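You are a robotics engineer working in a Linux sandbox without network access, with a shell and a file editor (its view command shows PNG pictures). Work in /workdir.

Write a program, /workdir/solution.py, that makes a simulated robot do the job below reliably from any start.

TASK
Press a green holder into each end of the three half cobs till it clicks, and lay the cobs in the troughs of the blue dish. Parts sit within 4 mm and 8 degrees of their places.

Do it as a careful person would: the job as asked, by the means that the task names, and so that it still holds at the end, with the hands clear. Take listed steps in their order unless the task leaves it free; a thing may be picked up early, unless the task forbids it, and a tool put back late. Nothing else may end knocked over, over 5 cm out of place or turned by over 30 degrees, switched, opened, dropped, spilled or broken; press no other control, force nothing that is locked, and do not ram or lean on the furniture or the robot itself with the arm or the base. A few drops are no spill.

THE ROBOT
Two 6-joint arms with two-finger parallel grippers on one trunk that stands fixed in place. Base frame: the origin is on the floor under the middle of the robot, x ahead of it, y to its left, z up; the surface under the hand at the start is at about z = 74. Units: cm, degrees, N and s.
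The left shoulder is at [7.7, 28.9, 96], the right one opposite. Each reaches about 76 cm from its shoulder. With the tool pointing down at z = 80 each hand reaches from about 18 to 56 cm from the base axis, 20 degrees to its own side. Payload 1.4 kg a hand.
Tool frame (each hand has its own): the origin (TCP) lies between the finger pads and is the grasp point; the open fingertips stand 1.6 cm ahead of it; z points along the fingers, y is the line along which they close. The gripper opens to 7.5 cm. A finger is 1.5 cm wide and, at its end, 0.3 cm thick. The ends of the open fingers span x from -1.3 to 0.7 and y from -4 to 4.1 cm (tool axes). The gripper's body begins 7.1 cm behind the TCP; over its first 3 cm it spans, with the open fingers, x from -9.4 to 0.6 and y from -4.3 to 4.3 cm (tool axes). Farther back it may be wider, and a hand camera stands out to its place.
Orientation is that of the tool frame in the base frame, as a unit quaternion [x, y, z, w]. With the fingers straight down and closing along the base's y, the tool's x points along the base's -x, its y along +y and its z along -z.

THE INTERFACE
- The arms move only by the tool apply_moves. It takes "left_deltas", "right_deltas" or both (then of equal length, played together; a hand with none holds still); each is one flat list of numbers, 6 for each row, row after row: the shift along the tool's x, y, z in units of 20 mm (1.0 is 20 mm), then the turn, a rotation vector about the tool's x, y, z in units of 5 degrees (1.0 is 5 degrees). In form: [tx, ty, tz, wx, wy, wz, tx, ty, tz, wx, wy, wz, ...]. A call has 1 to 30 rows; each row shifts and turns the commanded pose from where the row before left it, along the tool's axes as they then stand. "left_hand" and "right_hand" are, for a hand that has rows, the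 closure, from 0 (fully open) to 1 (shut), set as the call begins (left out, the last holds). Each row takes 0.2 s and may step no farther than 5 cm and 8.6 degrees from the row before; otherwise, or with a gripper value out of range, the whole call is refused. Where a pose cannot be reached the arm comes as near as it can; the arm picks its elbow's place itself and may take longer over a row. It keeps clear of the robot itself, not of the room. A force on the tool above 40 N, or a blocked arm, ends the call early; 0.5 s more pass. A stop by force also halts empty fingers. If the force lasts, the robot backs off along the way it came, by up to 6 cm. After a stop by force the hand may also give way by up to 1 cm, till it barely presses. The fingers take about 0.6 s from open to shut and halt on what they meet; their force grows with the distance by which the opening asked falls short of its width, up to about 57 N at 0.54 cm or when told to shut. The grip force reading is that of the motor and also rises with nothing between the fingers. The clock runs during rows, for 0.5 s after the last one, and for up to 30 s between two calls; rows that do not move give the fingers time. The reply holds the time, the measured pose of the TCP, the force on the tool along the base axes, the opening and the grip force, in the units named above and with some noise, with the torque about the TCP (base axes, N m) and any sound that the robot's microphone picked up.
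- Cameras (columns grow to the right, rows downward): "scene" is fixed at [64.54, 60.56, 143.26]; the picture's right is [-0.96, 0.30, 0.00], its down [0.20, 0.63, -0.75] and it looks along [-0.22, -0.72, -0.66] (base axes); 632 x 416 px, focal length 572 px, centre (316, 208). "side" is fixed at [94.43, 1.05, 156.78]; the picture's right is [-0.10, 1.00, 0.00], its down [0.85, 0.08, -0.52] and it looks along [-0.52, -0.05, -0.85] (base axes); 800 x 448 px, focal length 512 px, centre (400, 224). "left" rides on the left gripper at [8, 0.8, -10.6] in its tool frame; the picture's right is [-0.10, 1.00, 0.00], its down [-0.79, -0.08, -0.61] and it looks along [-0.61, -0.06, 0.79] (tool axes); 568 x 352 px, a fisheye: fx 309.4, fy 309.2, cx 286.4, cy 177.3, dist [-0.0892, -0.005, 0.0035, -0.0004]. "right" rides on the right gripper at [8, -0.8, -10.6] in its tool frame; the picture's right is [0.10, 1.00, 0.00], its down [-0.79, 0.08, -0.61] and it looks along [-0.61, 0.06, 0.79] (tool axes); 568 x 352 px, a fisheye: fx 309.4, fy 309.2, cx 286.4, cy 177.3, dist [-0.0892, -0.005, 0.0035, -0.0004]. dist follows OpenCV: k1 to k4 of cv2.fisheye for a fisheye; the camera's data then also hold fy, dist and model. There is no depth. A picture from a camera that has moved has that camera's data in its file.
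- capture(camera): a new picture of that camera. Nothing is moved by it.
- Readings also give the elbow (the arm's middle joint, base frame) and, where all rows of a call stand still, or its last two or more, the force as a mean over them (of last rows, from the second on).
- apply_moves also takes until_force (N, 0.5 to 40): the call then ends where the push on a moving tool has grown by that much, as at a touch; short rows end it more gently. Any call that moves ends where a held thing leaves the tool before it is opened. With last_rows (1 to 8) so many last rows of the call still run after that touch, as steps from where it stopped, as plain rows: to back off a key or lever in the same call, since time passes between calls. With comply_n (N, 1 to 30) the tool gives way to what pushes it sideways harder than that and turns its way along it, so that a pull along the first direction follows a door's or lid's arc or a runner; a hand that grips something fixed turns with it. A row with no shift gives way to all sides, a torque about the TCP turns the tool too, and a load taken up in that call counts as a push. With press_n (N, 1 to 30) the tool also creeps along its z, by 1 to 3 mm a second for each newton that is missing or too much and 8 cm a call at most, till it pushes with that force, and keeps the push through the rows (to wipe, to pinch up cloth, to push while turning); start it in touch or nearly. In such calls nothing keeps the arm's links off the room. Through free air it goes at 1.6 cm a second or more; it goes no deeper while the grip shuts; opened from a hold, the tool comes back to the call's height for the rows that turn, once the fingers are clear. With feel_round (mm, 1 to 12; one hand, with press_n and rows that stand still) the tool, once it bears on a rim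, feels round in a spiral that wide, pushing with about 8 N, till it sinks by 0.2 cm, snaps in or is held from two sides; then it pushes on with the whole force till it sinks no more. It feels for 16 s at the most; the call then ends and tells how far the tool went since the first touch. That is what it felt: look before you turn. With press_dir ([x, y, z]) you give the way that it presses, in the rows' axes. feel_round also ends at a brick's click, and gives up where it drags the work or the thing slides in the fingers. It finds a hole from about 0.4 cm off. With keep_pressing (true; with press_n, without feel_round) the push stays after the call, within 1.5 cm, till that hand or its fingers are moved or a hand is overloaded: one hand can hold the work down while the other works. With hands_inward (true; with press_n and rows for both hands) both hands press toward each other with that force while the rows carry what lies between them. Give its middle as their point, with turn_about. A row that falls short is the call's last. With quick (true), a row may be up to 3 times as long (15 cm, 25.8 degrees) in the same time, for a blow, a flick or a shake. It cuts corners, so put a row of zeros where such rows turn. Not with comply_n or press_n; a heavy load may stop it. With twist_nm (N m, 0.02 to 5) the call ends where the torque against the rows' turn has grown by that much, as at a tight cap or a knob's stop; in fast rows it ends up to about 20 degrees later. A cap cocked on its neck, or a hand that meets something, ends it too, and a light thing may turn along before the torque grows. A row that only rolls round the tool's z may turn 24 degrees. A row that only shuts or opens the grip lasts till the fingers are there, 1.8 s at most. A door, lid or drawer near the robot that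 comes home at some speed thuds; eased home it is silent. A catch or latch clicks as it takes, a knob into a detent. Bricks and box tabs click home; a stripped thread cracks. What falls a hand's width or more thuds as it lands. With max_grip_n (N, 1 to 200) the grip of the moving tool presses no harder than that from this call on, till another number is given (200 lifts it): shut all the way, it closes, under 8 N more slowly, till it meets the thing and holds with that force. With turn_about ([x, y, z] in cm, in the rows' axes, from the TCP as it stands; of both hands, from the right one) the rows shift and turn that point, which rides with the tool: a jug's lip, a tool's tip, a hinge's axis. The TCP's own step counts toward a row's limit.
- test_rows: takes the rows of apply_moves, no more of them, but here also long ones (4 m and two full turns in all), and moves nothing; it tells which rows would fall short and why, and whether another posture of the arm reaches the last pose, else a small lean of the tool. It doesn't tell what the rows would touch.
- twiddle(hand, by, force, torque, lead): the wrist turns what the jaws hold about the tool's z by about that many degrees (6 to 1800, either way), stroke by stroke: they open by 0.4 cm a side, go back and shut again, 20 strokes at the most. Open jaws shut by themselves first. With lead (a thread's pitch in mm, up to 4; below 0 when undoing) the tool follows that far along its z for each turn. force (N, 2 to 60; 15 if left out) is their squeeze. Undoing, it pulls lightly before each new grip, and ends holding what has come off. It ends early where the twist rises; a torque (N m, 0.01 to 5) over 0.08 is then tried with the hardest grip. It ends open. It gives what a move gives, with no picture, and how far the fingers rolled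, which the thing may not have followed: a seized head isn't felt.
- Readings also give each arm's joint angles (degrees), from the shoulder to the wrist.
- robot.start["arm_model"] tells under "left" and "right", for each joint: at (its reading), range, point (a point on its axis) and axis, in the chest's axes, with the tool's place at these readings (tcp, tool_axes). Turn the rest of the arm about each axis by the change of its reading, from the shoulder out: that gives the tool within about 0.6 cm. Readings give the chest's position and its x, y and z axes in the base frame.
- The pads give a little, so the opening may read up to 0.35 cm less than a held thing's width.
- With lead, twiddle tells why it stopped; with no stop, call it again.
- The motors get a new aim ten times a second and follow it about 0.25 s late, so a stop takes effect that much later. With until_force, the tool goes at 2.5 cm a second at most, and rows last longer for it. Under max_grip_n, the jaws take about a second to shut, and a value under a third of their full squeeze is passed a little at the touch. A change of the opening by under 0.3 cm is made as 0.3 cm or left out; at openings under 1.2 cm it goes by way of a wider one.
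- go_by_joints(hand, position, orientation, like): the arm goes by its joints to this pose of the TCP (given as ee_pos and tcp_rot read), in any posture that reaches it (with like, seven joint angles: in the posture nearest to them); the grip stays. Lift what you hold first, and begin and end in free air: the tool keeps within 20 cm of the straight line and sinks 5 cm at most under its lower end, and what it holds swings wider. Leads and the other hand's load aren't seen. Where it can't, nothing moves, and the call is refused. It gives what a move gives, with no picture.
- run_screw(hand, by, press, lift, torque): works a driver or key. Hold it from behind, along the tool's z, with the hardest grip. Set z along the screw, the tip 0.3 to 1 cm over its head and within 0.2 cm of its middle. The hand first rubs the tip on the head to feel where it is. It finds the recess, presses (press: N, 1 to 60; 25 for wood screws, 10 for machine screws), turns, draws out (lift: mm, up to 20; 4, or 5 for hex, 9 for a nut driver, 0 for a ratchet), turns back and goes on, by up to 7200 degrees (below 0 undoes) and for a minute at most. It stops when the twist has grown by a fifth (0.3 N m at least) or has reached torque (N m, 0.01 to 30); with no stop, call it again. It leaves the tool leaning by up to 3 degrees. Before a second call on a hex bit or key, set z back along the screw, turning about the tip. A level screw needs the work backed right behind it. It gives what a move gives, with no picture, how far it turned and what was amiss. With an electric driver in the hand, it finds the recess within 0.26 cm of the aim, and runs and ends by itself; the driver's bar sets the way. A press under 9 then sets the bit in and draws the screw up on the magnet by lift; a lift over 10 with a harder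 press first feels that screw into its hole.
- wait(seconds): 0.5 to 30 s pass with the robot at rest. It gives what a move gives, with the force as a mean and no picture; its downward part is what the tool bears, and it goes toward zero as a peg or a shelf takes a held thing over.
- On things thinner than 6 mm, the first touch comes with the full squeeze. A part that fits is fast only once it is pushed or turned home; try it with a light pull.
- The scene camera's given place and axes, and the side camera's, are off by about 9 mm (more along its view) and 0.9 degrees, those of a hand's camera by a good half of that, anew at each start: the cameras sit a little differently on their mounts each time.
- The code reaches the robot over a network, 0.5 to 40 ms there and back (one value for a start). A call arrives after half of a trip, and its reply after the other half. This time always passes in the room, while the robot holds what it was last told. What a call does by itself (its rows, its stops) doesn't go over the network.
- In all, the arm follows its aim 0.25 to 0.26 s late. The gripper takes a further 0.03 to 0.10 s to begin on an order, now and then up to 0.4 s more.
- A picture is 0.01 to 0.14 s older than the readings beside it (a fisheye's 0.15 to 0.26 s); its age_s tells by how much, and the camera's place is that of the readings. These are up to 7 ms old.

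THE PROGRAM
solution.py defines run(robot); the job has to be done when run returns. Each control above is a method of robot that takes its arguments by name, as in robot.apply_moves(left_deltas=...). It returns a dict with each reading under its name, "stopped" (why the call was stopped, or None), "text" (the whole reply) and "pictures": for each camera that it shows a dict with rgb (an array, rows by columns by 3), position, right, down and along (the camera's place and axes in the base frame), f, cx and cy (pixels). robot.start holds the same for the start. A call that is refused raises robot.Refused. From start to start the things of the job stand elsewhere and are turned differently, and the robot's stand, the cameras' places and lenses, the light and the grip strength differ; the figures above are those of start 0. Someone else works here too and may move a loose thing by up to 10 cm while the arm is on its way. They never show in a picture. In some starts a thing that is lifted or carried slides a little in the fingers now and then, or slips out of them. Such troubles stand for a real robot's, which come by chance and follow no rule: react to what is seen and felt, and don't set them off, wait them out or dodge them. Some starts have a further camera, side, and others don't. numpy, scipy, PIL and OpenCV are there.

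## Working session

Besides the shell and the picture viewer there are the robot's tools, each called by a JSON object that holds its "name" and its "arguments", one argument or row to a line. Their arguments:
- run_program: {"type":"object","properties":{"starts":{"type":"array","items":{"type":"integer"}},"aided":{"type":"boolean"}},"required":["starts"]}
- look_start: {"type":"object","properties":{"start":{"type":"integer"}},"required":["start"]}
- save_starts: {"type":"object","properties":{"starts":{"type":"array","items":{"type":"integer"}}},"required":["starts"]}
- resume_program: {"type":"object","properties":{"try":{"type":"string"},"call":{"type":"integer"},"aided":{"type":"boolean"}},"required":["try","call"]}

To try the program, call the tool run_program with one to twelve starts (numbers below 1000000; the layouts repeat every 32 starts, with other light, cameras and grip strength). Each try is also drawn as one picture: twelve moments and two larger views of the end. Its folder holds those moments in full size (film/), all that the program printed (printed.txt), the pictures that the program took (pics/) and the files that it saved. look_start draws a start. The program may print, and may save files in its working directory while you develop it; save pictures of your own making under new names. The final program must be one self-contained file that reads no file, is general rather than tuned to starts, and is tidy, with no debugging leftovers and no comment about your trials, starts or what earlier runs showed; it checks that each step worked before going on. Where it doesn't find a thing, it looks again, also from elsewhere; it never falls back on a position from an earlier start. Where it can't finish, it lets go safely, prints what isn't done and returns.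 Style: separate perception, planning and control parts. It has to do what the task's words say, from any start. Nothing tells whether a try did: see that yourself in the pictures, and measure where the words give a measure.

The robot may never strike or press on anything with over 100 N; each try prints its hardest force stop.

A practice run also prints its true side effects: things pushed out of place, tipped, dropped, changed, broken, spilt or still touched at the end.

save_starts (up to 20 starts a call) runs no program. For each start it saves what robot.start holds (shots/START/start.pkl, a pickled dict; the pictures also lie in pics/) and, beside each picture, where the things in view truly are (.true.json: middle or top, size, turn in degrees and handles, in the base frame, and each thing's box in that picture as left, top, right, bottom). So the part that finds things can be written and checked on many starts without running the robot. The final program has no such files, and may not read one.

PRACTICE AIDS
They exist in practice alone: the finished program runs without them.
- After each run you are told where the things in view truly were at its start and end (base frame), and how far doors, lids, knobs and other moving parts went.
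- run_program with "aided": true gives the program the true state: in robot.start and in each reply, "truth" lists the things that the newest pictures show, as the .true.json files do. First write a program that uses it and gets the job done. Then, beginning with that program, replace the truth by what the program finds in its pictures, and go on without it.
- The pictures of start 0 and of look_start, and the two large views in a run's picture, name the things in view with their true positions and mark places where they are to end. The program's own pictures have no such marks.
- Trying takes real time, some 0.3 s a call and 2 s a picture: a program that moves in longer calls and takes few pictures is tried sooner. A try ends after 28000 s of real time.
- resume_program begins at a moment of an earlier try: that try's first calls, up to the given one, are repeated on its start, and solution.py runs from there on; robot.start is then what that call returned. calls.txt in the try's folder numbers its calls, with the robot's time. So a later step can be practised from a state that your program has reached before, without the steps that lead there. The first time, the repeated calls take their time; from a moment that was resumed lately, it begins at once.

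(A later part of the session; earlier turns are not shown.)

```bash
cd /workdir && sed -n 420,660p parts/p2_see.py
```

```text
        gradient = (picture.gradients(points) * normals[:, None]).sum(-1)
        rows = np.c_[gradient, np.cross(points, gradient)] @ slopes
        tolerance = max(1.5, ROUGHNESS[kind] * np.linalg.norm(gradient, axis=1).mean())
        doubt = np.sqrt(((rows @ self.filter.covariance) * rows).sum(1).max())
        reach = round(max(2 * tolerance, shrink * min(3 * doubt, .1 * length, 40)))
        offsets, found = picture.edges(kind, pixels, normals, reach)
        receding = gradient @ (place[:3, 3] - picture.pose[:3, 3])
        return Edges(rows[found], offsets[found], receding[found], reach, len(points),
                     (abs(offsets[found]) < tolerance).sum())

    def age(self, picture):
        """The play in a joint is another one the farther the arm has moved since the last picture."""
        for arm, (readings, _) in picture.postures.items():
            keep = np.exp(-np.linalg.norm(readings - self.seen_at[arm]) / .5)
            arm.play.value = arm.play.value * keep
            self.filter.loosen(arm.play, PLAY_SPREAD * np.sqrt(1.01 - keep ** 2), keep)
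            self.seen_at[arm] = readings

    def evidence(self, picture, holes, shrink, tally, doubted):
        """Yields (rows, weights, offsets) of what a picture shows, and tallies the edges matched for each thing."""
        (_, camera_slopes), tools = self.place_robot(picture)
        tally.clear()
        for thing, kind, place, slopes, screen in self.marks(picture, tools):
            edges = self.trace(picture, kind, place, slopes - camera_slopes, screen, shrink)
            if edges:
                tally[thing] = tally.get(thing, 0) + np.array([edges.matched, edges.visible])
                if thing not in doubted and len(edges.offsets) >= 4:
                    yield edges.rows, edges.weights(picture.is_close_up(thing)), edges.offsets
        placed = self.placed(tools)
        for cob, end, pixel in holes:
            place, slopes = placed[cob]
            point = (place @ mouth(end))[None, :3, 3]
            gradient = picture.gradients(point)[0].T
            yield (np.c_[gradient, np.cross(point, gradient)] @ (slopes - camera_slopes),
                   np.eye(2) / (HOLE_NOISE * np.linalg.norm(gradient[0])) ** 2, pixel - picture.pixels(point)[0])

    def observe(self, picture):
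        """Refines everything by a picture, and notes which things it confirms."""
        self.age(picture)
        holes, tally, doubted = self.find_holes(picture), {}, set()
        saved = self.filter.save()
        for _ in range(2):
            self.filter.restore(saved)
            self.filter.update(lambda shrink: self.evidence(picture, holes, shrink, tally, doubted), SHRINKING)
            wrong = {thing for thing, (matched, visible) in tally.items() if matched < .4 * visible and thing}
            if wrong <= doubted:
                break
            doubted |= wrong
        self.place_robot(picture)
        picture.holes = {end for _, end, _ in holes}
        for thing in self.things:
            matched, visible = tally.get(thing, (0, 0))
            thing.match = matched / visible if visible >= 8 else np.nan
            if thing.match > .55:
                thing.misses = 0
                if thing.kind is HOLDER and thing.arm is None:
                    self.find_pin(picture, thing)
            elif thing.match < .3:
                thing.misses += 1

    def observe_load(self, picture, thing):
        """The same, but gives up the known place of a thing in the hand if it has clearly slid."""
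        self.age(picture)
        saved, before = self.filter.save(), thing.pose.value
        self.filter.loosen(thing.pose, SLIDING_SPREAD)
        self.observe(picture)
        slide = to_step(inverse(before) @ thing.pose.value)
        if np.linalg.norm(slide[:3]) < .2 and np.linalg.norm(slide[3:]) < 4 * DEG:
            self.filter.restore(saved)
            self.observe(picture)

    def find_pin(self, picture, holder):
        """Weighs on which end of a holder the picture shows the pin, and turns the holder round if need be."""
        screen = [body for bodies in picture.robot.values() for body in bodies] + [(HOLDER.solids[0], holder.place())]
        screen += [body for thing in self.things if thing is not holder and thing.kind is not DISH
                   for body in thing.bodies()]
        contrast = {}
        for end in (-1, 1):
            points = transform(holder.place(), grid(end * np.linspace(2.2, 3.6, 9), [0], [0]))
            pixels = picture.pixels(points)
            if (picture.within(pixels).all() and np.linalg.norm(pixels[-1] - pixels[0]) > 5
                    and not hidden(picture.pose[:3, 3], points, screen, .15).any()):
                contrast[end] = picture.thin_line(points)
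        holder.pin_votes += sum(end * (value - .04) for end, value in contrast.items())
        if holder.pin_votes < 0:
            holder.pin_votes *= -1
            holder.pose.value = holder.pose.value @ rot(Z, np.pi)
            self.filter.loosen(holder.pose, spread((.15, .15, .01), (.05, .05, 3)), 0)

    # ---- finding things

    def colour_share(self, kind, pictures, points):
        """For each point, the share of the pictures that could show it which have the kind's colour there."""
        coloured, views = np.zeros(len(points)), np.zeros(len(points))
        for picture in pictures:
            pixels = picture.pixels(points)
            seen = np.flatnonzero(picture.within(pixels))
            placed = self.placed(self.place_robot(picture)[1])
            screen = [body for thing in self.things if thing is not self.dish for body in thing.bodies(placed[thing][0])]
            screen += [body for bodies in picture.robot.values() for body in bodies]
            seen = seen[~hidden(picture.pose[:3, 3], points[seen], screen, .3)]
            views[seen] += 1
            coloured[seen] += picture.shows(kind, pixels[seen])
        return coloured / (views + .2)

    def search(self, kind, pictures):
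        """Poses on the table, best first, at which the pictures agree on something of the kind's colour and size."""
        cell = .5 if kind is DISH else .3
        middle, half = ((45, 0), 80) if kind is DISH else (self.dish.place()[:2, 3], 45)
        xs, ys = (np.arange(centre - half, centre + half, cell) for centre in middle)
        points = np.stack(np.broadcast_arrays(xs[:, None], ys, TABLE + kind.half_size[Z]), -1)
        share = self.colour_share(kind, pictures, points.reshape(-1, 3)).reshape(points.shape[:2]).astype(np.float32)
        size, rim = np.array(kind.half_size[:2]), .3 * kind.half_size[Y] + .5
        steps = np.arange(1, (np.linalg.norm(size) + rim) / cell + 2) * cell
        steps = np.r_[-steps[::-1], 0, steps]
        turns = np.arange(0, 180, 6) * DEG
        scores = []
        for turn in turns:
            local = np.stack(np.meshgrid(steps, steps, indexing='ij'), -1) @ rot(Z, turn)[:2, :2]
            beyond = (abs(local) - size).max(-1)
            inside, around = beyond < -.2, (beyond > .3) & (beyond < rim + .3)
            scores.append(cv2.filter2D(share, -1, inside / inside.sum() - around / around.sum()))
        score, turn = np.max(scores, 0), turns[np.argmax(scores, 0)]
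        poses = []
        for _ in range(kind.count + 3):
            best = np.unravel_index(score.argmax(), score.shape)
            if score[best] < .35:
                break
            poses.append(shift(*points[best]) @ rot(Z, turn[best]))
            local = transform(inverse(poses[-1]), points)[..., :2]
            score[(abs(local) < size + .8 * size.min()).all(-1)] = 0
        return poses

    def lacks(self, kind):
        return [thing for thing in self.missing if thing.kind is kind]

    def take_up(self, kind, place, pictures):
        """Supposes that a missing thing, the one that was last nearest, lies at this place."""
        thing = min(self.lacks(kind), key=lambda thing: np.linalg.norm(thing.place()[:3, 3] - place[:3, 3]))
        if len(thing.holders) == 1:
            handle = transform(*thing.holders.values(), grid((-1, 0, 1), [0], [0]))
            place = max((place, place @ rot(Z, np.pi)),
                        key=lambda pose: self.colour_share(HOLDER, pictures, transform(pose, handle)).sum())
        self.put(thing, place)
        thing.pin_votes = 0.0
        self.missing.remove(thing)
        self.things.append(thing)
        return thing

    def find(self, pictures, kinds=(DISH, COB, HOLDER)):
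        """Takes up those missing things whose colour and edges the pictures show."""
        for kind in kinds:
            places = self.search(kind, pictures) if self.lacks(kind) else []
            while places and self.lacks(kind):
                supposed = [self.take_up(kind, places.pop(0), pictures) for _ in self.lacks(kind)[:len(places)]]
                covariance = self.filter.covariance.copy()
                self.confirm(pictures, supposed)
                self.filter.covariance = covariance

    def confirm(self, pictures, things):
        """Refines everything by the pictures, and drops those of the things that they do not bear out."""
        matches = []
        for picture in pictures:
            self.observe(picture)
            matches.append([thing.match for thing in things])
        for thing, values in zip(things, np.transpose(matches)):
            if (values > .55).sum() <= (values < .3).sum():
                self.lose(thing)

    def start_over(self):
        """Keeps the present values as a first guess but forgets how sure they were."""
        self.filter.covariance = self.prior.copy()

    # ---- the room

    @staticmethod
    def outside(points, region):
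        """How far points lie outside a convex region of the floor plan; negative inside."""
        return (points[..., :2] @ region[:, :2].T + region[:, 2]).max(-1)

    def dish_ahead(self):
        """The dish's pose on the table, turned so that its y points away from the robot."""
        dish = self.dish.place()
        return shift(*dish[:2, 3], TABLE) @ rot(Z, heading(dish) + (0 if dish[:2, Y] @ dish[:2, 3] > 0 else np.pi))

    def around_dish(self):
        """Points of the table from whose views all of the parts can be seen."""
        return list(transform(self.dish_ahead(), np.array([(0, -4, 0), (-15, -12, 0), (-16, 3, 0), (0, -12, 0),
                                                           (16, 3, 0), (16, -12, 0), (0, 0, 0)], float)))

    def patch_points(self, step):
        low, high = self.footprints.min(0), self.footprints.max(0)
        points = grid(np.arange(low[X], high[X], step), np.arange(low[Y], high[Y], step))
        return points[self.outside(points, self.patch) < -2]

    def map_patch(self):
        """The table surely spans the places where things have lain; the arms stay near that patch and the robot."""
        lying = balls_of([body for thing in self.things if thing.arm is None for body in thing.bodies()])
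        rim = lathe([(0, 1)], 8)[:, 1:]
        points = np.r_[self.footprints, (lying[:, None, :2] + rim * lying[:, None, 3:]).reshape(-1, 2)]
        hull = ConvexHull(points)
        self.footprints, self.patch = points[hull.vertices], hull.equations
        around = (self.footprints[:, None] + 13 * rim).reshape(-1, 2)
        self.fence = ConvexHull(np.r_[around, grid((-25, 40), (-52, 52))]).equations

    def find_leaflet(self, pictures):
        """Walls off the leaflet that leans back behind the dish, at the plane on which the pictures agree best."""
        base = self.dish_ahead()
        options = grid(np.arange(11.5, 21, .5), np.arange(-14, 15, 2) * DEG)
        feet = base @ shift(y=options[:, 0]) @ rot(Z, options[:, 1])
        sheet = transform(feet @ rot(X, -LEAFLET_LEAN), grid(np.arange(-17, 17, .8), [0], np.arange(2, 22, .8)))
        middle = sheet[len(sheet) // 2]
        total, squares, views = np.zeros((3,) + sheet.shape[:2])
        for picture in pictures:
            screen = [body for bodies in picture.robot.values() for body in bodies]
            seen = picture.within(picture.pixels(middle)) & ~hidden(picture.pose[:3, 3], middle, screen, 1)
            ink = cv2.GaussianBlur(np.log(picture.light), None, 1.5)
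            ink = sample(ink - cv2.GaussianBlur(ink, None, 12), picture.pixels(sheet[:, seen])).clip(-.3, .3)
            total[:, seen] += ink
            squares[:, seen] += ink ** 2
            views[:, seen] += 1
        agreement = (total ** 2 - squares).sum(1) / ((squares * (views - 1)).sum(1) + 1e-6)
        foot = feet[agreement.argmax()] if agreement.max() > .25 else base @ shift(y=options[0, 0])
        lying = transform(inverse(foot), balls_of([body for thing in self.things for body in thing.bodies()]))
        self.fixtures = []
        for span in ((-80, -18), (-18, 18), (18, 80)):
            before = lying[(lying[:, X] > span[0] - 2) & (lying[:, X] < span[1] + 2)]
            back = (before[:, Y] + before[:, 3]).max(initial=-1.5) + 1
            self.fixtures.append((box(span, (0, 60), (-40, 36)), foot @ shift(y=back) @ rot(X, -LEAFLET_LEAN)))


def read_pose(reply, arm):
    """The tool's pose as the robot reports it."""
    pose = shift(*reply[arm.name + '_ee_pos'])
    pose[:3, :3] = Rotation.from_quat(reply[arm.name + '_tcp_rot']).as_matrix()
    return pose
```

```bash
cd /workdir && cat parts/p3_plan.py
```

```text
# ======================================================================================
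# Planning: grips, places, meetings of the hands and the ways between them
# ======================================================================================

HOVER = 5.0             # height above a grip or a place from which the hand comes straight down
STANDOFF = 6.0          # how far out of its seat a holder starts, and the open hand ends
ROOMY = 1.2             # gap kept on the way
JOINT_LEVERS = np.array([45, 45, 35, 22, 18, 12])
PRESS_FORCE = 27.0
SERVO_LAG_LIMIT = .46   # a joint that lags its aim by much more counts as blocked
VIEW_ABOVE_FINGERS = 12 * DEG
LOOK_FLOOR = TABLE + 9
PIN_AXIS_ROLLS = (np.pi / 2, -np.pi / 2)


class Grips:
    """Ways to grip a lying thing: tool poses in its frame, with the opening to come in with.

    A row holds: the side of the tool (along its x) to which the thing's +x points, how far the
    fingers slant toward that +x, where along the axis they grip, how far the hand leans round
    the axis, a half turn of the thing or none, the opening, and a penalty.
    """

    def __init__(self, rows, depth):
        self.rows, self.depth = rows, depth
        side, self.slant, along, lean, turned, self.opening, self.penalty = rows.T
        slant, lean = self.slant * DEG, lean * DEG
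        down_x, down_z = -side * np.sin(slant), np.cos(slant)
        deep = depth - np.abs(np.sin(lean)) * self.opening / 2
        back = (deep - .485 * np.abs(down_x)) / (.5 * down_x + down_z)
        self.tools = (rot(Z, turned * np.pi) @ shift(along) @ rot(X, lean) @ rot(Y, -slant) @ rot(Z, np.pi * (side > 0))
                      @ rot(Y, np.pi) @ shift(back / 2 - TIP[X], 0, back - TIP[Z]))

    def only(self, mask):
        return Grips(self.rows[mask], self.depth)


def grip_rows(side, slants, best, alongs, leans, turns, openings):
    rows = grid([side], slants, alongs, leans, turns, openings)
    penalty = (abs(rows[:, 1] - best) / 25 + abs(rows[:, 2] - alongs[0]) + abs(rows[:, 3]) / 10
               + (openings[0] - rows[:, 5]) / 2)
    return np.c_[rows, penalty]


# For pressing, the pin points away from the hand's camera, which then sees the hole just beyond it.
PRESS_GRIPS = Grips(grip_rows(-1, (13, 20, 27, 34, 40), 23, (-.3,), (0,), (0,), (4, 2.9)), .65)
COB_GRIPS = Grips(grip_rows(-1, (0, 8, 15, 22, 30), 12, (0,), (0,), (0, 1), (6.6, 5.6)), .9)
CARRY_GRIPS = {
    HOLDER: Grips(np.concatenate([grip_rows(side, (-42, -35, -25, -12, 0, 12, 25, 35, 42), 0, (0, -.9, .9),
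                                            (0, -12, 12), (0,), (3.6, 2.7)) for side in (-1, 1)]), .65),
    COB: Grips(grip_rows(-1, (-30, -15, 0, 15, 30, 40), 10, (0, -2, 2), (0, -12, 12), (0, 1), (6.6, 5.6)), 1.5)}


@dataclass
class Grip:
    tool: np.ndarray
    opening: float
    slant: float
    score: float


@dataclass
class Meeting:
    """Where the cob is held for a press, and the seat of the holder in the cob's frame."""
    cob: np.ndarray
    seat: np.ndarray


class Planner:
    def __init__(self, scene):
        self.scene = scene
        self.random = np.random.default_rng(0)
        self.looks = {arm: [rest(arm)] for arm in scene.arms}

    # ---- what is free

    def obstacles(self, ignore=()):
        lying = [thing for thing in self.scene.things if thing.arm is None and thing not in ignore]
        return TORSO + self.scene.fixtures + [body for thing in lying for body in thing.bodies()]

    def reach_of(self, arm, joints=None, opening=None, loaded=True):
        """The bodies of an arm and of what it carries."""
        bodies = arm.bodies(joints, opening)
        if loaded and arm.load:
            bodies += arm.load.bodies(arm.tool(joints) @ arm.load.pose.value)
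        return bodies

    def gaps(self, balls, obstacles):
        """Least gap from the obstacles, the table, what may lie beside the parts and the room beyond."""
        height = balls[..., Z] - balls[..., 3] - TABLE
        beside = np.maximum(height - 3, 3.5 - self.scene.outside(balls, self.scene.patch))
        room = -self.scene.outside(balls, self.scene.fence) - balls[..., 3]
        return np.minimum(np.minimum(np.minimum(height, beside), room).min(-1), clearance(balls, obstacles))

    def rate(self, arm, tools, openings, obstacles, lift=HOVER, leeway=False):
        """Score for coming straight down to each tool pose; -inf where that cannot be done."""
        joints = arm.solve(shift(z=np.array([0, lift / 2, lift]))[:, None] @ tools)
        slack = arm.slack(joints).min(0)
        score = np.full(len(tools), -np.inf)
        able = np.flatnonzero(slack > (0 if leeway else 3 * DEG))
        if able.size:
            gap = self.gaps(balls_of(arm.bodies(joints[:, able], openings[able])), obstacles).min(0) + .1 * leeway
            score[able] = np.where(gap > .08, np.minimum(slack[able] / DEG, 18) / 9 + 4 * np.minimum(gap, .3), -np.inf)
        return score

    # ---- grips and places

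    def grips(self, arm, thing, grips, place=None):
        """The grips by which the arm can take a thing, or leave it at a place, best first."""
        place = thing.place() if place is None else place
        tools = upright(place) @ grips.tools
        score = self.rate(arm, tools, grips.opening, self.obstacles([thing])) - grips.penalty
        return [Grip(grips.tools[k], grips.opening[k], grips.slant[k], score[k])
                for k in np.argsort(-score) if np.isfinite(score[k])]

    def laying_grips(self, arm, cob, trough):
        """The cob grips whose slant also allows the arm to lay the cob in the trough."""
        narrow = COB_GRIPS.only(COB_GRIPS.opening < 6)
        slants = [grip.slant for grip in self.grips(arm, cob, narrow, shift(z=.35) @ trough)]
        return COB_GRIPS.only(np.isin(COB_GRIPS.slant, slants))

    def best_place(self, arm, places):
        """The place, of several, at which the arm can best leave what it holds."""
        if not len(places):
            return None
        tools = places @ inverse(arm.load.pose.value)
        score = self.rate(arm, shift(z=.35) @ tools, np.full(len(tools), release_opening(arm.load)), self.obstacles())
        return places[np.argmax(score)] if np.isfinite(score.max()) else None

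    def free_spots(self, thing):
        """Poses on the table among the parts at which a thing would lie free, and their gaps."""
        spots = self.scene.patch_points(2.0)
        turns = np.arange(24) * 15 * DEG
        poses = (shift(*spots.T, TABLE + thing.kind.half_size[Z])[:, None] @ rot(Z, turns)).reshape(-1, 4, 4)
        balls = balls_of(thing.bodies(poses))
        gap = clearance(balls, self.obstacles([thing]))
        free = (gap > 1.5) & (self.scene.outside(balls, self.scene.patch).max(-1) < -1)
        return poses[free], gap[free]

    def staging(self, thing, giver, tools, taker, wanted):
        """A free spot to which the giver, by one of its tool poses, can bring a thing for the taker.

        Returns the index of the tool pose and the spot, or None.
        """
        spots, gap = self.free_spots(thing)
        if not len(spots) or not len(tools) or not len(wanted.tools):
            return None
        ease = lambda arm, poses: np.minimum(arm.slack(arm.solve(spots[:, None] @ poses)) / DEG, 20) / 9
        wide = wanted.only(wanted.opening == wanted.opening.max())
        giving = ease(giver, tools) - .15 * np.arange(len(tools))
        distance = np.linalg.norm(spots[:, :2, 3] - thing.place()[:2, 3], axis=1)
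        score = (ease(taker, wide.tools) - wide.penalty).max(1) + giving.max(1) + gap / 3 - distance / 40
        opening = np.array([release_opening(thing)])
        for k in np.argsort(-score)[:240:3]:
            for j in np.argsort(-giving[k])[:3]:
                tool = shift(z=.15) @ spots[k] @ tools[j]
                if np.isfinite(self.rate(giver, tool[None], opening, self.obstacles([thing]))[0]):
                    taken = self.grips(taker, thing, wanted, spots[k])
                    if taken and taken[0].score > 1:
                        return j, spots[k]
        return None

    def relay(self, thing, taker, wanted, givers):
        """(arm, grip, spot): a move of the thing after which the taker can grip it as wanted, or is nearer to that."""
        carry = CARRY_GRIPS[thing.kind]
        options = [(arm, self.grips(arm, thing, carry)) for arm in givers]
        options = sorted([option for option in options if option[1]], key=lambda option: -option[1][0].score)
        for second_hand in (False, True):
            for giver, grips in options:
                grips = list({(grip.slant, grip.tool[0, 0] > 0): grip for grip in grips[::-1]}.values())
                grips.sort(key=lambda grip: -grip.score)
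                tools = np.array([grip.tool for grip in grips[:8]])
                goal = (giver, carry.only(carry.penalty < .5)) if second_hand else (taker, wanted)
                found = None if second_hand and grips[0].score > 2 else self.staging(thing, giver, tools, *goal)
                if found:
                    return giver, grips[found[0]], found[1]
        return None

    def drag(self, holder, arms):
        """(arm, tool pose, pull): shut fingertips on top of a holder that is beyond any grip, and their way back."""
        obstacles = self.obstacles([holder])
        place = holder.place()
        turns = grid(np.arange(40, 66, 4), (-15, 0, 15), np.arange(-112, 113, 16)) * DEG
        best, best_score = None, -np.inf
        for arm in arms:
            way = place[:3, 3] - arm.root.value[:3, 3]
            azimuth = np.arctan2(way[Y], way[X])
            tip = place[:3, 3] + (0, 0, HOLDER.half_size[Z] + .15)
            tools = (shift(*tip) @ rot(Z, azimuth) @ rot(Y, np.pi - turns[:, 0]) @ rot(X, turns[:, 1])
                     @ rot(Z, turns[:, 2]) @ shift(*-TIP))
            start = self.rate(arm, tools, np.zeros(len(tools)), obstacles, 3)
            tools, start = tools[np.isfinite(start)], start[np.isfinite(start)]
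            for length, swerve in grid((4, 7, 10), (0, -25, 25, -50, 50)) if len(tools) else ():
                pull = -length * rot(Z, azimuth + swerve * DEG)[:3, X]
                steps = shift(*(np.linspace(.2, 1, 5)[:, None] * pull).T)
                balls = balls_of(holder.bodies(steps @ place))
                room = clearance(balls, obstacles)
                if room.min() < .2 or self.scene.outside(balls[-1], self.scene.patch).max() > 0:
                    continue
                score = np.min([start] + [self.rate(arm, step @ tools, np.zeros(len(tools)), obstacles, 3)
                                          for step in steps[2::2]], 0)
                score += min(room[-1], 2.5) + length * np.cos(swerve * DEG) / 4 - np.linalg.norm(way) / 5
                if score.max() > best_score:
                    best, best_score = (arm, tools[np.argmax(score)], pull), score.max()
        return best

    # ---- the order of the work

    def ready_holders(self, arm):
        """(holder, grip) pairs that the arm can take for pressing, those most in the way of the dish first."""
        dish = inverse(self.scene.dish.place())
        pairs = [(holder, self.grips(arm, holder, PRESS_GRIPS)) for holder in self.scene.loose(HOLDER)]
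        pairs = [(holder, grips[0]) for holder, grips in pairs if grips]
        return sorted(pairs, key=lambda pair: abs((dish @ pair[0].place())[X, 3]) / 8 - pair[1].score
                      + 2 * pair[0].failures)

    def jobs(self):
        """(arm, cob, grips) for the cobs that are not done, cheapest first; the grips suit a free trough."""
        scene = self.scene
        cobs = [cob for cob in scene.loose(COB) if not scene.is_done(cob)]
        ready = {scene.other(arm): len(self.ready_holders(arm)) + 2 * bool(arm.load) for arm in scene.arms}
        options = []
        for cob in cobs:
            for trough in scene.free_troughs(cob):
                usable = {arm: self.laying_grips(arm, cob, trough) for arm in scene.arms}
                usable = {arm: grips for arm, grips in usable.items() if len(grips.tools)}
                for arm, grips in usable.items():
                    direct = self.grips(arm, cob, grips)
                    cost = (max(0, 2 - len(cob.holders) - ready[arm]) + .6 * len(usable) - len(cob.holders)
                            + (-direct[0].score / 10 if direct else 1.5) + cob.failures / 2)
                    options.append((cost, arm, cob, grips))
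        return [option[1:] for option in sorted(options, key=lambda option: option[0])]

    # ---- where the hands meet

    def meeting(self, cob_arm, pin_arm, ends, rolls=PIN_AXIS_ROLLS):
        """Where the hands can bring holder and cob together and press hardest; (end, Meeting) or None."""
        cob, holder = cob_arm.load, pin_arm.load
        seats = [(end, mouth(end) @ SEATED @ rot(X, roll)) for end in ends for roll in rolls]
        spots = self.scene.patch_points(2.0)
        count = 12000
        obstacles = self.obstacles()
        found = []
        for end, seat in seats:
            places = shift(*spots[self.random.integers(len(spots), size=count)].T,
                           self.random.uniform(TABLE + 6, TABLE + 24, count))
            places[:, :3, :3] = Rotation.random(count, random_state=self.random).as_matrix()
            for spread in (1, .5, 0):
                score, pairs = self.rate_meetings(cob_arm, pin_arm, places, seat, obstacles)
                order = np.argsort(-score)[:40]
                places, score, pairs = places[order], score[order], pairs[:, order]
                if spread:
                    steps = self.random.normal(size=(40 * 40, 6)) * spread * np.array([2.5] * 3 + [10 * DEG] * 3)
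                    moved = shift(*steps[:, :3].T)
                    moved[:, :3, :3] = Rotation.from_rotvec(steps[:, 3:]).as_matrix()
                    places = np.r_[places, np.repeat(places, 40, 0) @ moved]
            found += [(value, end, Meeting(place, seat), pairs[:, k])
                      for k, (value, place) in enumerate(zip(score, places)) if np.isfinite(value)]
        for _, end, meeting, (holding, seated, apart) in sorted(found, key=lambda entry: -entry[0]):
            way = np.linspace(seated, apart, 3)
            hand = balls_of(pin_arm.bodies(way, 3.5))
            if clearance(hand, cob_arm.bodies(holding)).min() > .9:
                return end, meeting
        return None

    def rate_meetings(self, cob_arm, pin_arm, places, seat, obstacles):
        """Scores of cob poses for a press, and the joints: cob arm, pin arm seated and pin arm apart."""
        in_hand = inverse(pin_arm.load.pose.value)
        seats = places @ seat
        joints = np.array([cob_arm.solve(places @ inverse(cob_arm.load.pose.value)), pin_arm.solve(seats @ in_hand),
                           pin_arm.solve(seats @ shift(-STANDOFF) @ in_hand)])
        arms = (cob_arm, pin_arm, pin_arm)
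        slack = np.min([arm.slack(angles) for arm, angles in zip(arms, joints)], 0)
        able = np.flatnonzero((slack > 5 * DEG) & (self.scene.outside(places[:, :3, 3], self.scene.patch) < -2))
        score = np.full(len(places), -np.inf)
        slack, lag = slack[able], np.zeros(len(able))
        for arm, angles, push in ((cob_arm, joints[0, able], -PRESS_FORCE), (pin_arm, joints[1, able], PRESS_FORCE)):
            give = joint_torques(arm.frames(angles), seats[able, :3, 3], push * seats[able, :3, X]) / STIFFNESS
            slack = np.minimum(slack, arm.slack(angles + give * (1 + FLEX_SHARE)) + 4 * DEG)
            lag = np.maximum(lag, np.abs(give).max(-1))
        travel = sum(self.distance(joints[k, able], arms[k].joints()) for k in (0, 2))
        score[able] = (np.minimum(slack / DEG, 20) / 8 - 25 * np.maximum(lag - SERVO_LAG_LIMIT, 0) - 2 * lag
                       - travel / 80 - (places[able, Z, 3] - TABLE) / 8)
        score[able[slack < 6 * DEG]] = -np.inf
        keep = np.argsort(-score)[:250]
        keep = keep[np.isfinite(score[keep])]
        balls = [balls_of(self.reach_of(arm, angles[keep])) for arm, angles in zip(arms, joints)]
        gap = np.min([self.gaps(some, obstacles) for some in balls], 0)
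        thick = [some[:, :sum(len(solid.balls) for _, solid in cob_arm.links)] for some in balls[:2]]
        between = np.linalg.norm(thick[0][:, :, None, :3] - thick[1][:, None, :, :3], axis=-1)
        between = (between - thick[0][:, :, None, 3] - thick[1][:, None, :, 3]).min((1, 2), initial=FAR)
        gap = np.minimum(gap - .5, between)
        result = np.full(len(places), -np.inf)
        result[keep] = score[keep] + np.minimum(gap, 2.5) - 20 * (gap < 1)
        return np.where(result > -15, result, -np.inf), joints

    # ---- looking

    def view(self, arm, target):
        """A posture from which the arm's camera sees a point, unlike those of its last looks; or None."""
        count = 4000
        azimuth, tilt, roll, distance = self.random.uniform((-np.pi, 5 * DEG, -np.pi, 24), (np.pi, 60 * DEG, np.pi, 58),
                                                            (count, 4)).T
        cameras = (shift(*target) @ rot(Z, azimuth) @ rot(Y, np.pi - tilt) @ rot(Z, roll) @ shift(z=-distance)
                   @ rot(X, -VIEW_ABOVE_FINGERS))
        joints = arm.solve(cameras @ inverse(self.scene.cameras[arm.name].value))
        novelty = np.linalg.norm(joints[:, None, 3:] - np.array(self.looks[arm][-8:])[:, 3:], axis=-1).min(1)
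        score = 4 * np.minimum(novelty, .7) - distance / 8 - tilt - self.distance(joints, arm.joints()) / 40
        able = np.flatnonzero((arm.slack(joints) > 8 * DEG) & (abs(joints[:, 5]) < 80 * DEG))
        able = able[np.argsort(-score[able])[:300]]
        other = self.reach_of(self.scene.other(arm))
        balls = balls_of(self.reach_of(arm, joints[able]))
        roomy = (self.gaps(balls, self.obstacles() + other) > 2.5) & ((balls[..., Z] - balls[..., 3]).min(-1) > LOOK_FLOOR)
        for k in able[roomy]:
            if not hidden(cameras[k, :3, 3], np.array([target]), other, 2).any():
                self.looks[arm].append(joints[k])
                return joints[k]
        return None

    # ---- ways

    @staticmethod
    def distance(first, second):
        return np.linalg.norm((first - second) * JOINT_LEVERS, axis=-1)

    def route(self, arm, goal):
        """Corners, in joint angles, of a free way to the goal; None if none is found."""
        start = arm.joints()
        obstacles = self.obstacles() + self.reach_of(self.scene.other(arm))
        gaps = lambda joints: self.gaps(balls_of(self.reach_of(arm, joints)), obstacles)
        ends = np.array([start, goal])
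        end_gaps = gaps(ends)
        if end_gaps[1] < 0:
            return None

        def free(joints):
            allowed = (end_gaps - .15 + .08 * self.distance(joints[:, None], ends)).min(1)
            return gaps(joints) > np.minimum(ROOMY, allowed)

        def passable(first, second):
            return free(np.linspace(first, second, int(self.distance(first, second) / 1.2) + 2)).all()

        if passable(start, goal):
            return ends
        lifted = arm.solve(shift(z=np.array([2, 5, 9]))[:, None] @ arm.tool(ends)).reshape(-1, 6)
        for spread in (8, 16, 30):
            along = np.clip(self.random.uniform(-.2, 1.2, (300, 1)), 0, 1)
            scatter = self.random.normal(size=(300, 6)) * self.random.uniform(.2, 1, (300, 1)) * spread / JOINT_LEVERS
            nodes = np.r_[lifted, start + along * (goal - start) + scatter]
            nodes = np.r_[ends, nodes[(arm.slack(nodes) > 2 * DEG) & free(nodes)][:90]]
            cost = self.distance(nodes[:, None], nodes) ** 1.1
            proven = set()
            for _ in range(250):
                before = dijkstra(cost, indices=1, return_predecessors=True)[1]
                if before[0] < 0:
                    break
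                way = [0]
                while way[-1] != 1:
                    way.append(before[way[-1]])
                for a, b in zip(way, way[1:]):
                    if (a, b) not in proven and not passable(nodes[a], nodes[b]):
                        cost[a, b] = cost[b, a] = 0
                        break
                    proven.add((a, b))
                else:
                    return nodes[way]
        return None

    def waiting_places(self, arm, needed):
        """Postures, nearest first, in which the arm keeps well clear of the bodies that the other arm needs."""
        spots = self.scene.patch_points(6.0)
        way = spots - arm.root.value[:2, 3]
        facing = rot(Z, np.arctan2(way[:, Y], way[:, X])) @ rot(Y, 165 * DEG)
        joints = arm.solve(np.concatenate([shift(*spots.T, TABLE + height) @ facing for height in (10, 17)]))
        joints = joints[arm.slack(joints) > 5 * DEG]
        over_floor = np.r_[np.zeros(len(joints)), np.ones(3)]
        joints = np.r_[joints, [rest(arm, swing) for swing in (0, 25, 50)]]
        balls = balls_of(self.reach_of(arm, joints))
        gap = clearance(balls, needed)
        cost = self.distance(joints, arm.joints()) - 25 * gap + over_floor * (200 if arm.load else -20)
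        free = (gap > 2) & (self.gaps(balls, self.obstacles()) > ROOMY)
        return [joints[k] for k in np.argsort(cost) if free[k]]


def upright(place):
    """The pose of a lying thing, rolled about its axis till its y is level."""
    axis = place[:3, X]
    return shift(*place[:3, 3]) @ rot(Z, heading(place)) @ rot(Y, -np.arcsin(np.clip(axis[Z], -1, 1)))


def release_opening(thing):
    return 2 * thing.kind.half_size[Y] + 1.1


def rest(arm, swing=0):
    """A posture drawn in, high up in front of the arm's own shoulder, or swung outward by some degrees."""
    return np.radians([swing * arm.side, -10, 108, 62, 0, 0])
```

```bash
cd /workdir && sed -n 1,330p parts/p4_act.py
```

```text
# ======================================================================================
# Control: moving the arms, and the steps of the job
# ======================================================================================

ROW_UNITS = np.r_[[2.0] * 3, [5 * DEG] * 3]
ROWS_PER_CALL = 30
ROW_TURN = 7.5 * DEG
FREE_PACE, CAREFUL_PACE = 3.2, 1.0      # cm for each row
NO_PUSH = np.zeros(3)
CLOSE_GAP = 1.3                         # between pin and cob for the last look
POKES = np.array([(0, 0, 0), (0, 0, 0), (0, 0, .3), (0, 0, -.3), (0, .3, 0), (0, -.3, 0)])


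class Driver:
    """Plays joint angles on the robot as rows, and keeps the scene's readings up to date."""

    def __init__(self, robot, scene):
        self.robot, self.scene = robot, scene
        self.aims = {arm: arm.readings for arm in scene.arms}       # what is commanded, as readings
        self.goals = {arm: arm.joints() for arm in scene.arms}      # the true joints that this is meant to give
        self.trims = {arm: np.zeros(6) for arm in scene.arms}       # what friction asks for on top

    def capture(self, camera):
        return self.scene.picture(camera, self.robot.capture(camera=camera)['pictures'][camera])

    def give(self, arm, joints, push=NO_PUSH):
        """How far the joints yield to the load that the hand carries and to a push that it gives."""
        frames = arm.frames(joints)
        local, weight = (arm.load.pose.value[:3, 3], arm.load.kind.weight) if arm.load else (TIP, 0)
        return joint_torques(frames, transform(frames[-1], local[None])[..., 0, :], push + weight * UP) / STIFFNESS

    def aim(self, arm, joints, push=NO_PUSH):
        """The readings to command so that the joints truly stand at these angles while the hand pushes."""
        bend = FLEX_SHARE * (self.give(arm, joints, push) - self.give(arm, joints))
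        aim = joints - arm.error(joints - arm.zero.value) + self.give(arm, joints, push) + bend + self.trims[arm]
        return np.clip(aim, JOINT_LOW, JOINT_HIGH)

    def rows(self, corners, pace):
        """Aims, one for each row, that lead the arms (arm -> aims) through their corners in step."""
        ways = {arm: np.r_[[self.aims[arm]], aims] for arm, aims in corners.items()}
        counts = 1
        for arm, way in ways.items():
            tools = link_frames(arm.nominal_root, np.linspace(way[:-1], way[1:], 9))[-1]
            steps = inverse(tools[:-1]) @ tools[1:]
            turns = np.arccos(np.clip((np.trace(steps, axis1=-2, axis2=-1) - 2) / 2, -1, 1))
            need = np.maximum(np.linalg.norm(steps[..., :3, 3], axis=-1) / pace, turns / ROW_TURN).max(0) * 8
            counts = np.maximum(counts, np.ceil(need).astype(int))
        return {arm: np.concatenate([np.linspace(first, last, count + 1)[1:]
                                     for first, last, count in zip(way, way[1:], counts)]) for arm, way in ways.items()}

    def play(self, corners, pace=CAREFUL_PACE, **options):
        """Moves the arms through aims and lets them come to rest; returns what was heard."""
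        paths = self.rows({arm: np.r_[aims, [aims[-1]] * 2] for arm, aims in corners.items()}, pace)
        count = len(next(iter(paths.values())))
        paths = {arm: paths.get(arm, np.tile(self.aims[arm], (count, 1))) for arm in self.scene.arms}
        heard = ''
        for first in range(0, count, ROWS_PER_CALL):
            for arm, path in paths.items():
                aims = np.r_[[self.aims[arm]], path[first:first + ROWS_PER_CALL]]
                tools = link_frames(arm.nominal_root, aims)[-1]
                steps = [to_step(step) / ROW_UNITS for step in inverse(tools[:-1]) @ tools[1:]]
                options[arm.name + '_deltas'] = np.round(steps, 9).ravel().tolist()
                self.aims[arm] = aims[-1]
            reply = self.robot.apply_moves(**options)
            self.scene.read(reply)
            heard += ''.join(line for line in reply['text'].split('\n') if line.startswith('heard'))
            if reply['stopped']:
                for arm in paths:
                    self.resync(arm)
                raise Trouble(reply['stopped'])
        return heard

    def resync(self, arm):
        """After a stop the robot aims at the pose that it has."""
        self.aims[arm], self.goals[arm], self.trims[arm] = arm.readings, arm.joints(), np.zeros(6)

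    def follow(self, arm, corners, opening=None):
        """Goes through free air by the corners of a way, pausing at each so as not to cut it."""
        self.trims[arm] = np.zeros(6)
        self.goals[arm] = corners[-1]
        options = {} if opening is None else {arm.name + '_hand': 1 - opening / FULL_OPENING}
        self.play({arm: np.repeat(self.aim(arm, np.array(corners)), 2, 0)[:-1]}, FREE_PACE, **options)
        if np.abs(arm.joints() - corners[-1]).max() > 3 * DEG:
            self.resync(arm)
            raise Trouble(f'the {arm.name} arm did not get to where it was sent')

    def line(self, arm, tool, push=NO_PUSH, pace=CAREFUL_PACE):
        """Takes the tool along a straight line."""
        start = arm.tool(self.goals[arm])
        step = to_step(inverse(start) @ tool)
        shares = np.linspace(0, 1, int(np.linalg.norm(step[:3]) / pace) + 2)[1:]
        joints = arm.solve(np.array([start @ from_step(share * step) for share in shares]))
        if arm.slack(joints).min() < -DEG:
            raise Trouble(f'the {arm.name} arm cannot go straight on')
        self.goals[arm] = joints[-1]
        return self.play({arm: self.aim(arm, joints, push)}, 1.3 * pace)

    def settle(self, arm, tolerance):
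        """Trims the aim till the hand, in free air, stands at its goal in spite of the joints' friction."""
        for _ in range(4):
            goal = self.goals[arm]
            miss = to_step(inverse(arm.tool()) @ arm.tool(goal))
            if np.linalg.norm(miss * (1, 1, 1, 5, 5, 5)) < tolerance:
                return
            self.trims[arm] = np.clip(self.trims[arm] + goal - arm.joints(), -2 * DEG, 2 * DEG)
            self.play({arm: [self.aim(arm, goal)]})

    def grip(self, arm, opening):
        """Sets the fingers; at no opening they squeeze with their full force."""
        self.play({arm: [self.aims[arm]] * 3}, **{arm.name + '_hand': 1 - opening / FULL_OPENING})


class Press:
    """Pushes a holder and a cob together along their axis.

    The joints are soft, so each arm aims beyond its place by what they yield to the force.
    Places of the pin's tip are given from the mouth of the hole, with x pointing into it.
    """

    def __init__(self, driver, cob_arm, pin_arm, seat):
        self.driver, self.cob_arm, self.pin_arm = driver, cob_arm, pin_arm
        self.mouth = seat @ inverse(SEATED)
        self.axes = (cob_arm.load.place() @ self.mouth)[:3, :3]
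        self.holding, self.start = driver.goals[cob_arm], pin_arm.tool(driver.goals[pin_arm])
        self.force, self.clicked = 0.0, False
        self.first = self.aimed = self.tip()

    def tip(self):
        """Where the tip is, allowing for the unread bend of the links."""
        places = []
        for arm, force in ((self.cob_arm, -self.force), (self.pin_arm, self.force)):
            joints = arm.joints()
            bend = self.driver.give(arm, joints, force * self.axes[:, X]) - self.driver.give(arm, joints)
            places.append(arm.tool(joints - FLEX_SHARE * bend) @ arm.load.pose.value)
        return (inverse(places[0] @ self.mouth) @ places[1] @ shift(PIN_TIP))[:3, 3]

    def push(self, force, tip):
        """Aims at a force and a place of the tip; returns where that has got to."""
        driver = self.driver
        count = 3 + int(abs(force - self.force) / 2)
        pushes = np.linspace(self.force, force, count)[1:, None] * self.axes[:, X]
        moves = (np.linspace(self.aimed, tip, count)[1:] - self.first) @ self.axes.T
        pressing = self.pin_arm.solve(shift(*moves.T) @ self.start)
        self.force, self.aimed, driver.goals[self.pin_arm] = force, np.array(tip), pressing[-1]
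        heard = driver.play({self.pin_arm: driver.aim(self.pin_arm, pressing, pushes),
                             self.cob_arm: driver.aim(self.cob_arm, self.holding, -pushes)})
        self.clicked |= 'snap' in heard or 'click' in heard
        return self.tip()

    def taken_over(self):
        """The same press, begun anew from where the arms stand after a trouble."""
        if self.driver.goals[self.cob_arm] is self.holding:
            return self
        press = Press(self.driver, self.cob_arm, self.pin_arm, self.mouth @ SEATED)
        press.clicked = self.clicked
        return press

    def touch(self, offset):
        """Steps the tip onto the cob along the camera's line of sight, on which errors of distance do not matter."""
        camera = self.pin_arm.tool() @ self.driver.scene.cameras[self.pin_arm.name].value
        sight = ((self.pin_arm.load.place() @ shift(PIN_TIP))[:3, 3] - camera[:3, 3]) @ self.axes
        sight /= max(sight[X], np.linalg.norm(sight) * .7)
        trim = np.zeros(3)
        for depth in np.arange(-.9, 1, .3):
            tip = self.push(0, offset + depth * sight + trim)
            if depth > 0 and tip[X] < depth - .5:
                break
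            trim += (offset + tip[X] * sight - tip) * (0, 1, 1)
        return tip

    def advance(self, force, origin):
        """Pushes on along the axis through a point."""
        tip = self.push(force, (np.clip(self.tip()[X] + .15, origin[X], PIN_DEPTH + .5), *origin[1:]))
        if tip[X] > PIN_DEPTH + 1.3 or np.linalg.norm((tip - origin)[1:]) > .9 + force / 40:
            raise Trouble('the holder slid off the cob')
        return tip

    def enter(self, offset, most_force):
        """Feeds the pin in with a light push; False, with the pin drawn back, if it bears on the cob's face instead."""
        touched = self.touch(offset)
        for force in range(2, most_force + 1, 2):
            if self.advance(force, touched)[X] > touched[X] + .6 or self.clicked:
                return True
        self.push(0, touched)
        return self.push(0, touched - (CLOSE_GAP, 0, 0))[X] > touched[X] - .3

    def drive_home(self):
        entered = self.tip()
        while not self.clicked and self.force < PRESS_FORCE + 2:
            self.advance(self.force + 2, entered)
        self.push(0, self.tip())
        self.push(0, self.tip())

    def withdraw(self):
        """Draws the pin clear, pulling if the hole holds it; False if it sits fast."""
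        stuck = self.push(0, self.tip())
        clear = (min(stuck[X], 0) - CLOSE_GAP, *stuck[1:])
        for force in range(0, -13, -2):
            if self.push(force, clear)[X] < clear[X] + .7:
                self.push(0, clear)
                return True
        self.push(0, stuck)
        return False


class Job:
    """Decides from the state of the scene what comes next, does it, and checks it."""

    def __init__(self, robot):
        self.scene = Scene(robot.start)
        self.planner = Planner(self.scene)
        self.driver = Driver(robot, self.scene)
        self.hunts = 0

    # ---- moving about

    def make_way(self, arm, postures):
        """Sends the other arm aside if it is near any of the postures."""
        planner, other = self.planner, self.scene.other(arm)
        needed = [body for joints in postures for body in planner.reach_of(arm, joints)]
        if clearance(balls_of(planner.reach_of(other)), needed) < 2:
            for place in planner.waiting_places(other, needed)[:6]:
                way = planner.route(other, place)
                if way is not None:
                    return self.driver.follow(other, way[1:])

    def travel(self, arm, goal, then=(), opening=None):
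        """Brings the arm to a posture, with room for those that follow it."""
        self.make_way(arm, [goal, *then])
        way = self.planner.route(arm, goal)
        if way is None:
            self.make_way(arm, [*np.linspace(arm.joints(), goal, 6), *then])
            way = self.planner.route(arm, goal)
        if way is None:
            raise Trouble(f'no free way for the {arm.name} arm')
        self.driver.follow(arm, way[1:], opening)

    def hover(self, arm, tool, opening=None):
        self.travel(arm, arm.solve(shift(z=HOVER) @ tool), [arm.solve(tool)], opening)

    def descend(self, arm, tool):
        for height, tolerance in ((.8, .1), (0, .12)):
            self.driver.line(arm, shift(z=height) @ tool)
            self.driver.settle(arm, tolerance)

    def rise(self, arm):
        """Lifts the hand straight up, as far as the arm allows."""
        tools = shift(z=np.linspace(0, HOVER, 11)) @ arm.tool(self.driver.goals[arm])
        able = np.cumprod(arm.slack(arm.solve(tools)) > 0).sum()
        if able > 1:
            self.driver.line(arm, tools[able - 1])

    # ---- looking

    def look(self, arm):
        picture = self.driver.capture(arm.name)
        self.scene.observe(picture)
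        return picture

    def look_at(self, arm, target):
        """A picture, in a list, of a point from a new side; none if the arm finds no such place."""
        posture = self.planner.view(arm, target)
        way = None if posture is None else self.planner.route(arm, posture)
        if way is None:
            return []
        self.driver.follow(arm, way[1:], None if arm.load else FULL_OPENING)
        return [self.look(arm)]

    def to_rest(self, arm):
        self.travel(arm, rest(arm))

    def survey(self):
        """Finds the dish, then learns the arms' true geometry and the places of all things from views round it."""
        scene, driver = self.scene, self.driver
        pictures = []
        for swing in (0, 25, -25):
            for arm in scene.arms:
                driver.follow(arm, [rest(arm, swing)], FULL_OPENING)
            pictures += [driver.capture(camera) for camera in (scene.cameras if swing else scene.fixed)]
            scene.find(pictures, [DISH])
            if scene.things:
                break
        else:
            raise Trouble('the dish was not found')
        scene.confirm(pictures, [])
        scene.map_patch()
        scene.find_leaflet(pictures)
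        for arm in scene.arms:
            for target in scene.around_dish():
                pictures += self.look_at(arm, target)
            self.to_rest(arm)
        scene.find(pictures)
        scene.start_over()
        scene.confirm(pictures, list(scene.things))
        scene.map_patch()
        scene.find_leaflet(pictures)

    def hunt(self):
        """Looks for the missing things: from where the cameras are, then where they were last, then all round."""
        scene = self.scene
        self.hunts += 1
        pictures = [self.driver.capture(camera) for camera in scene.cameras]
        targets = [thing.place()[:3, 3] for thing in scene.missing if thing.place()[Z, 3] > TABLE][:2] * 2
        for target in [None, *targets, *scene.around_dish()]:
            if target is not None:
                arm = min(scene.arms, key=lambda arm: np.linalg.norm(target - arm.root.value[:3, 3]) + 30 * bool(arm.load))
                pictures = pictures[-4:] + (self.look_at(arm, target) or self.look_at(scene.other(arm), target))
            scene.find(pictures)
            if not scene.missing:
                self.hunts = 0
                break
        scene.confirm(pictures, [])
        scene.map_patch()

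    def check_lying(self, arm, thing):
        """Makes sure from close by that a thing still lies where it was seen."""
        scene = self.scene
        scene.unsettle(thing)
        pictures, matches = [], []
        for camera in [arm.name] + scene.fixed * (thing is scene.dish):
            pictures.append(self.driver.capture(camera))
            scene.observe(pictures[-1])
            matches.append(thing.match)
        if not (all(not match < .5 for match in matches) if thing is scene.dish else matches[0] > .7):
            before = thing.place()
            scene.lose(thing)
            scene.find(pictures, [thing.kind])
            if thing in scene.missing or np.linalg.norm((thing.place() - before)[:3, 3]) > 1:
                raise Trouble(f'a {thing.kind.name} is not where it was')
            scene.observe(pictures[0])
```

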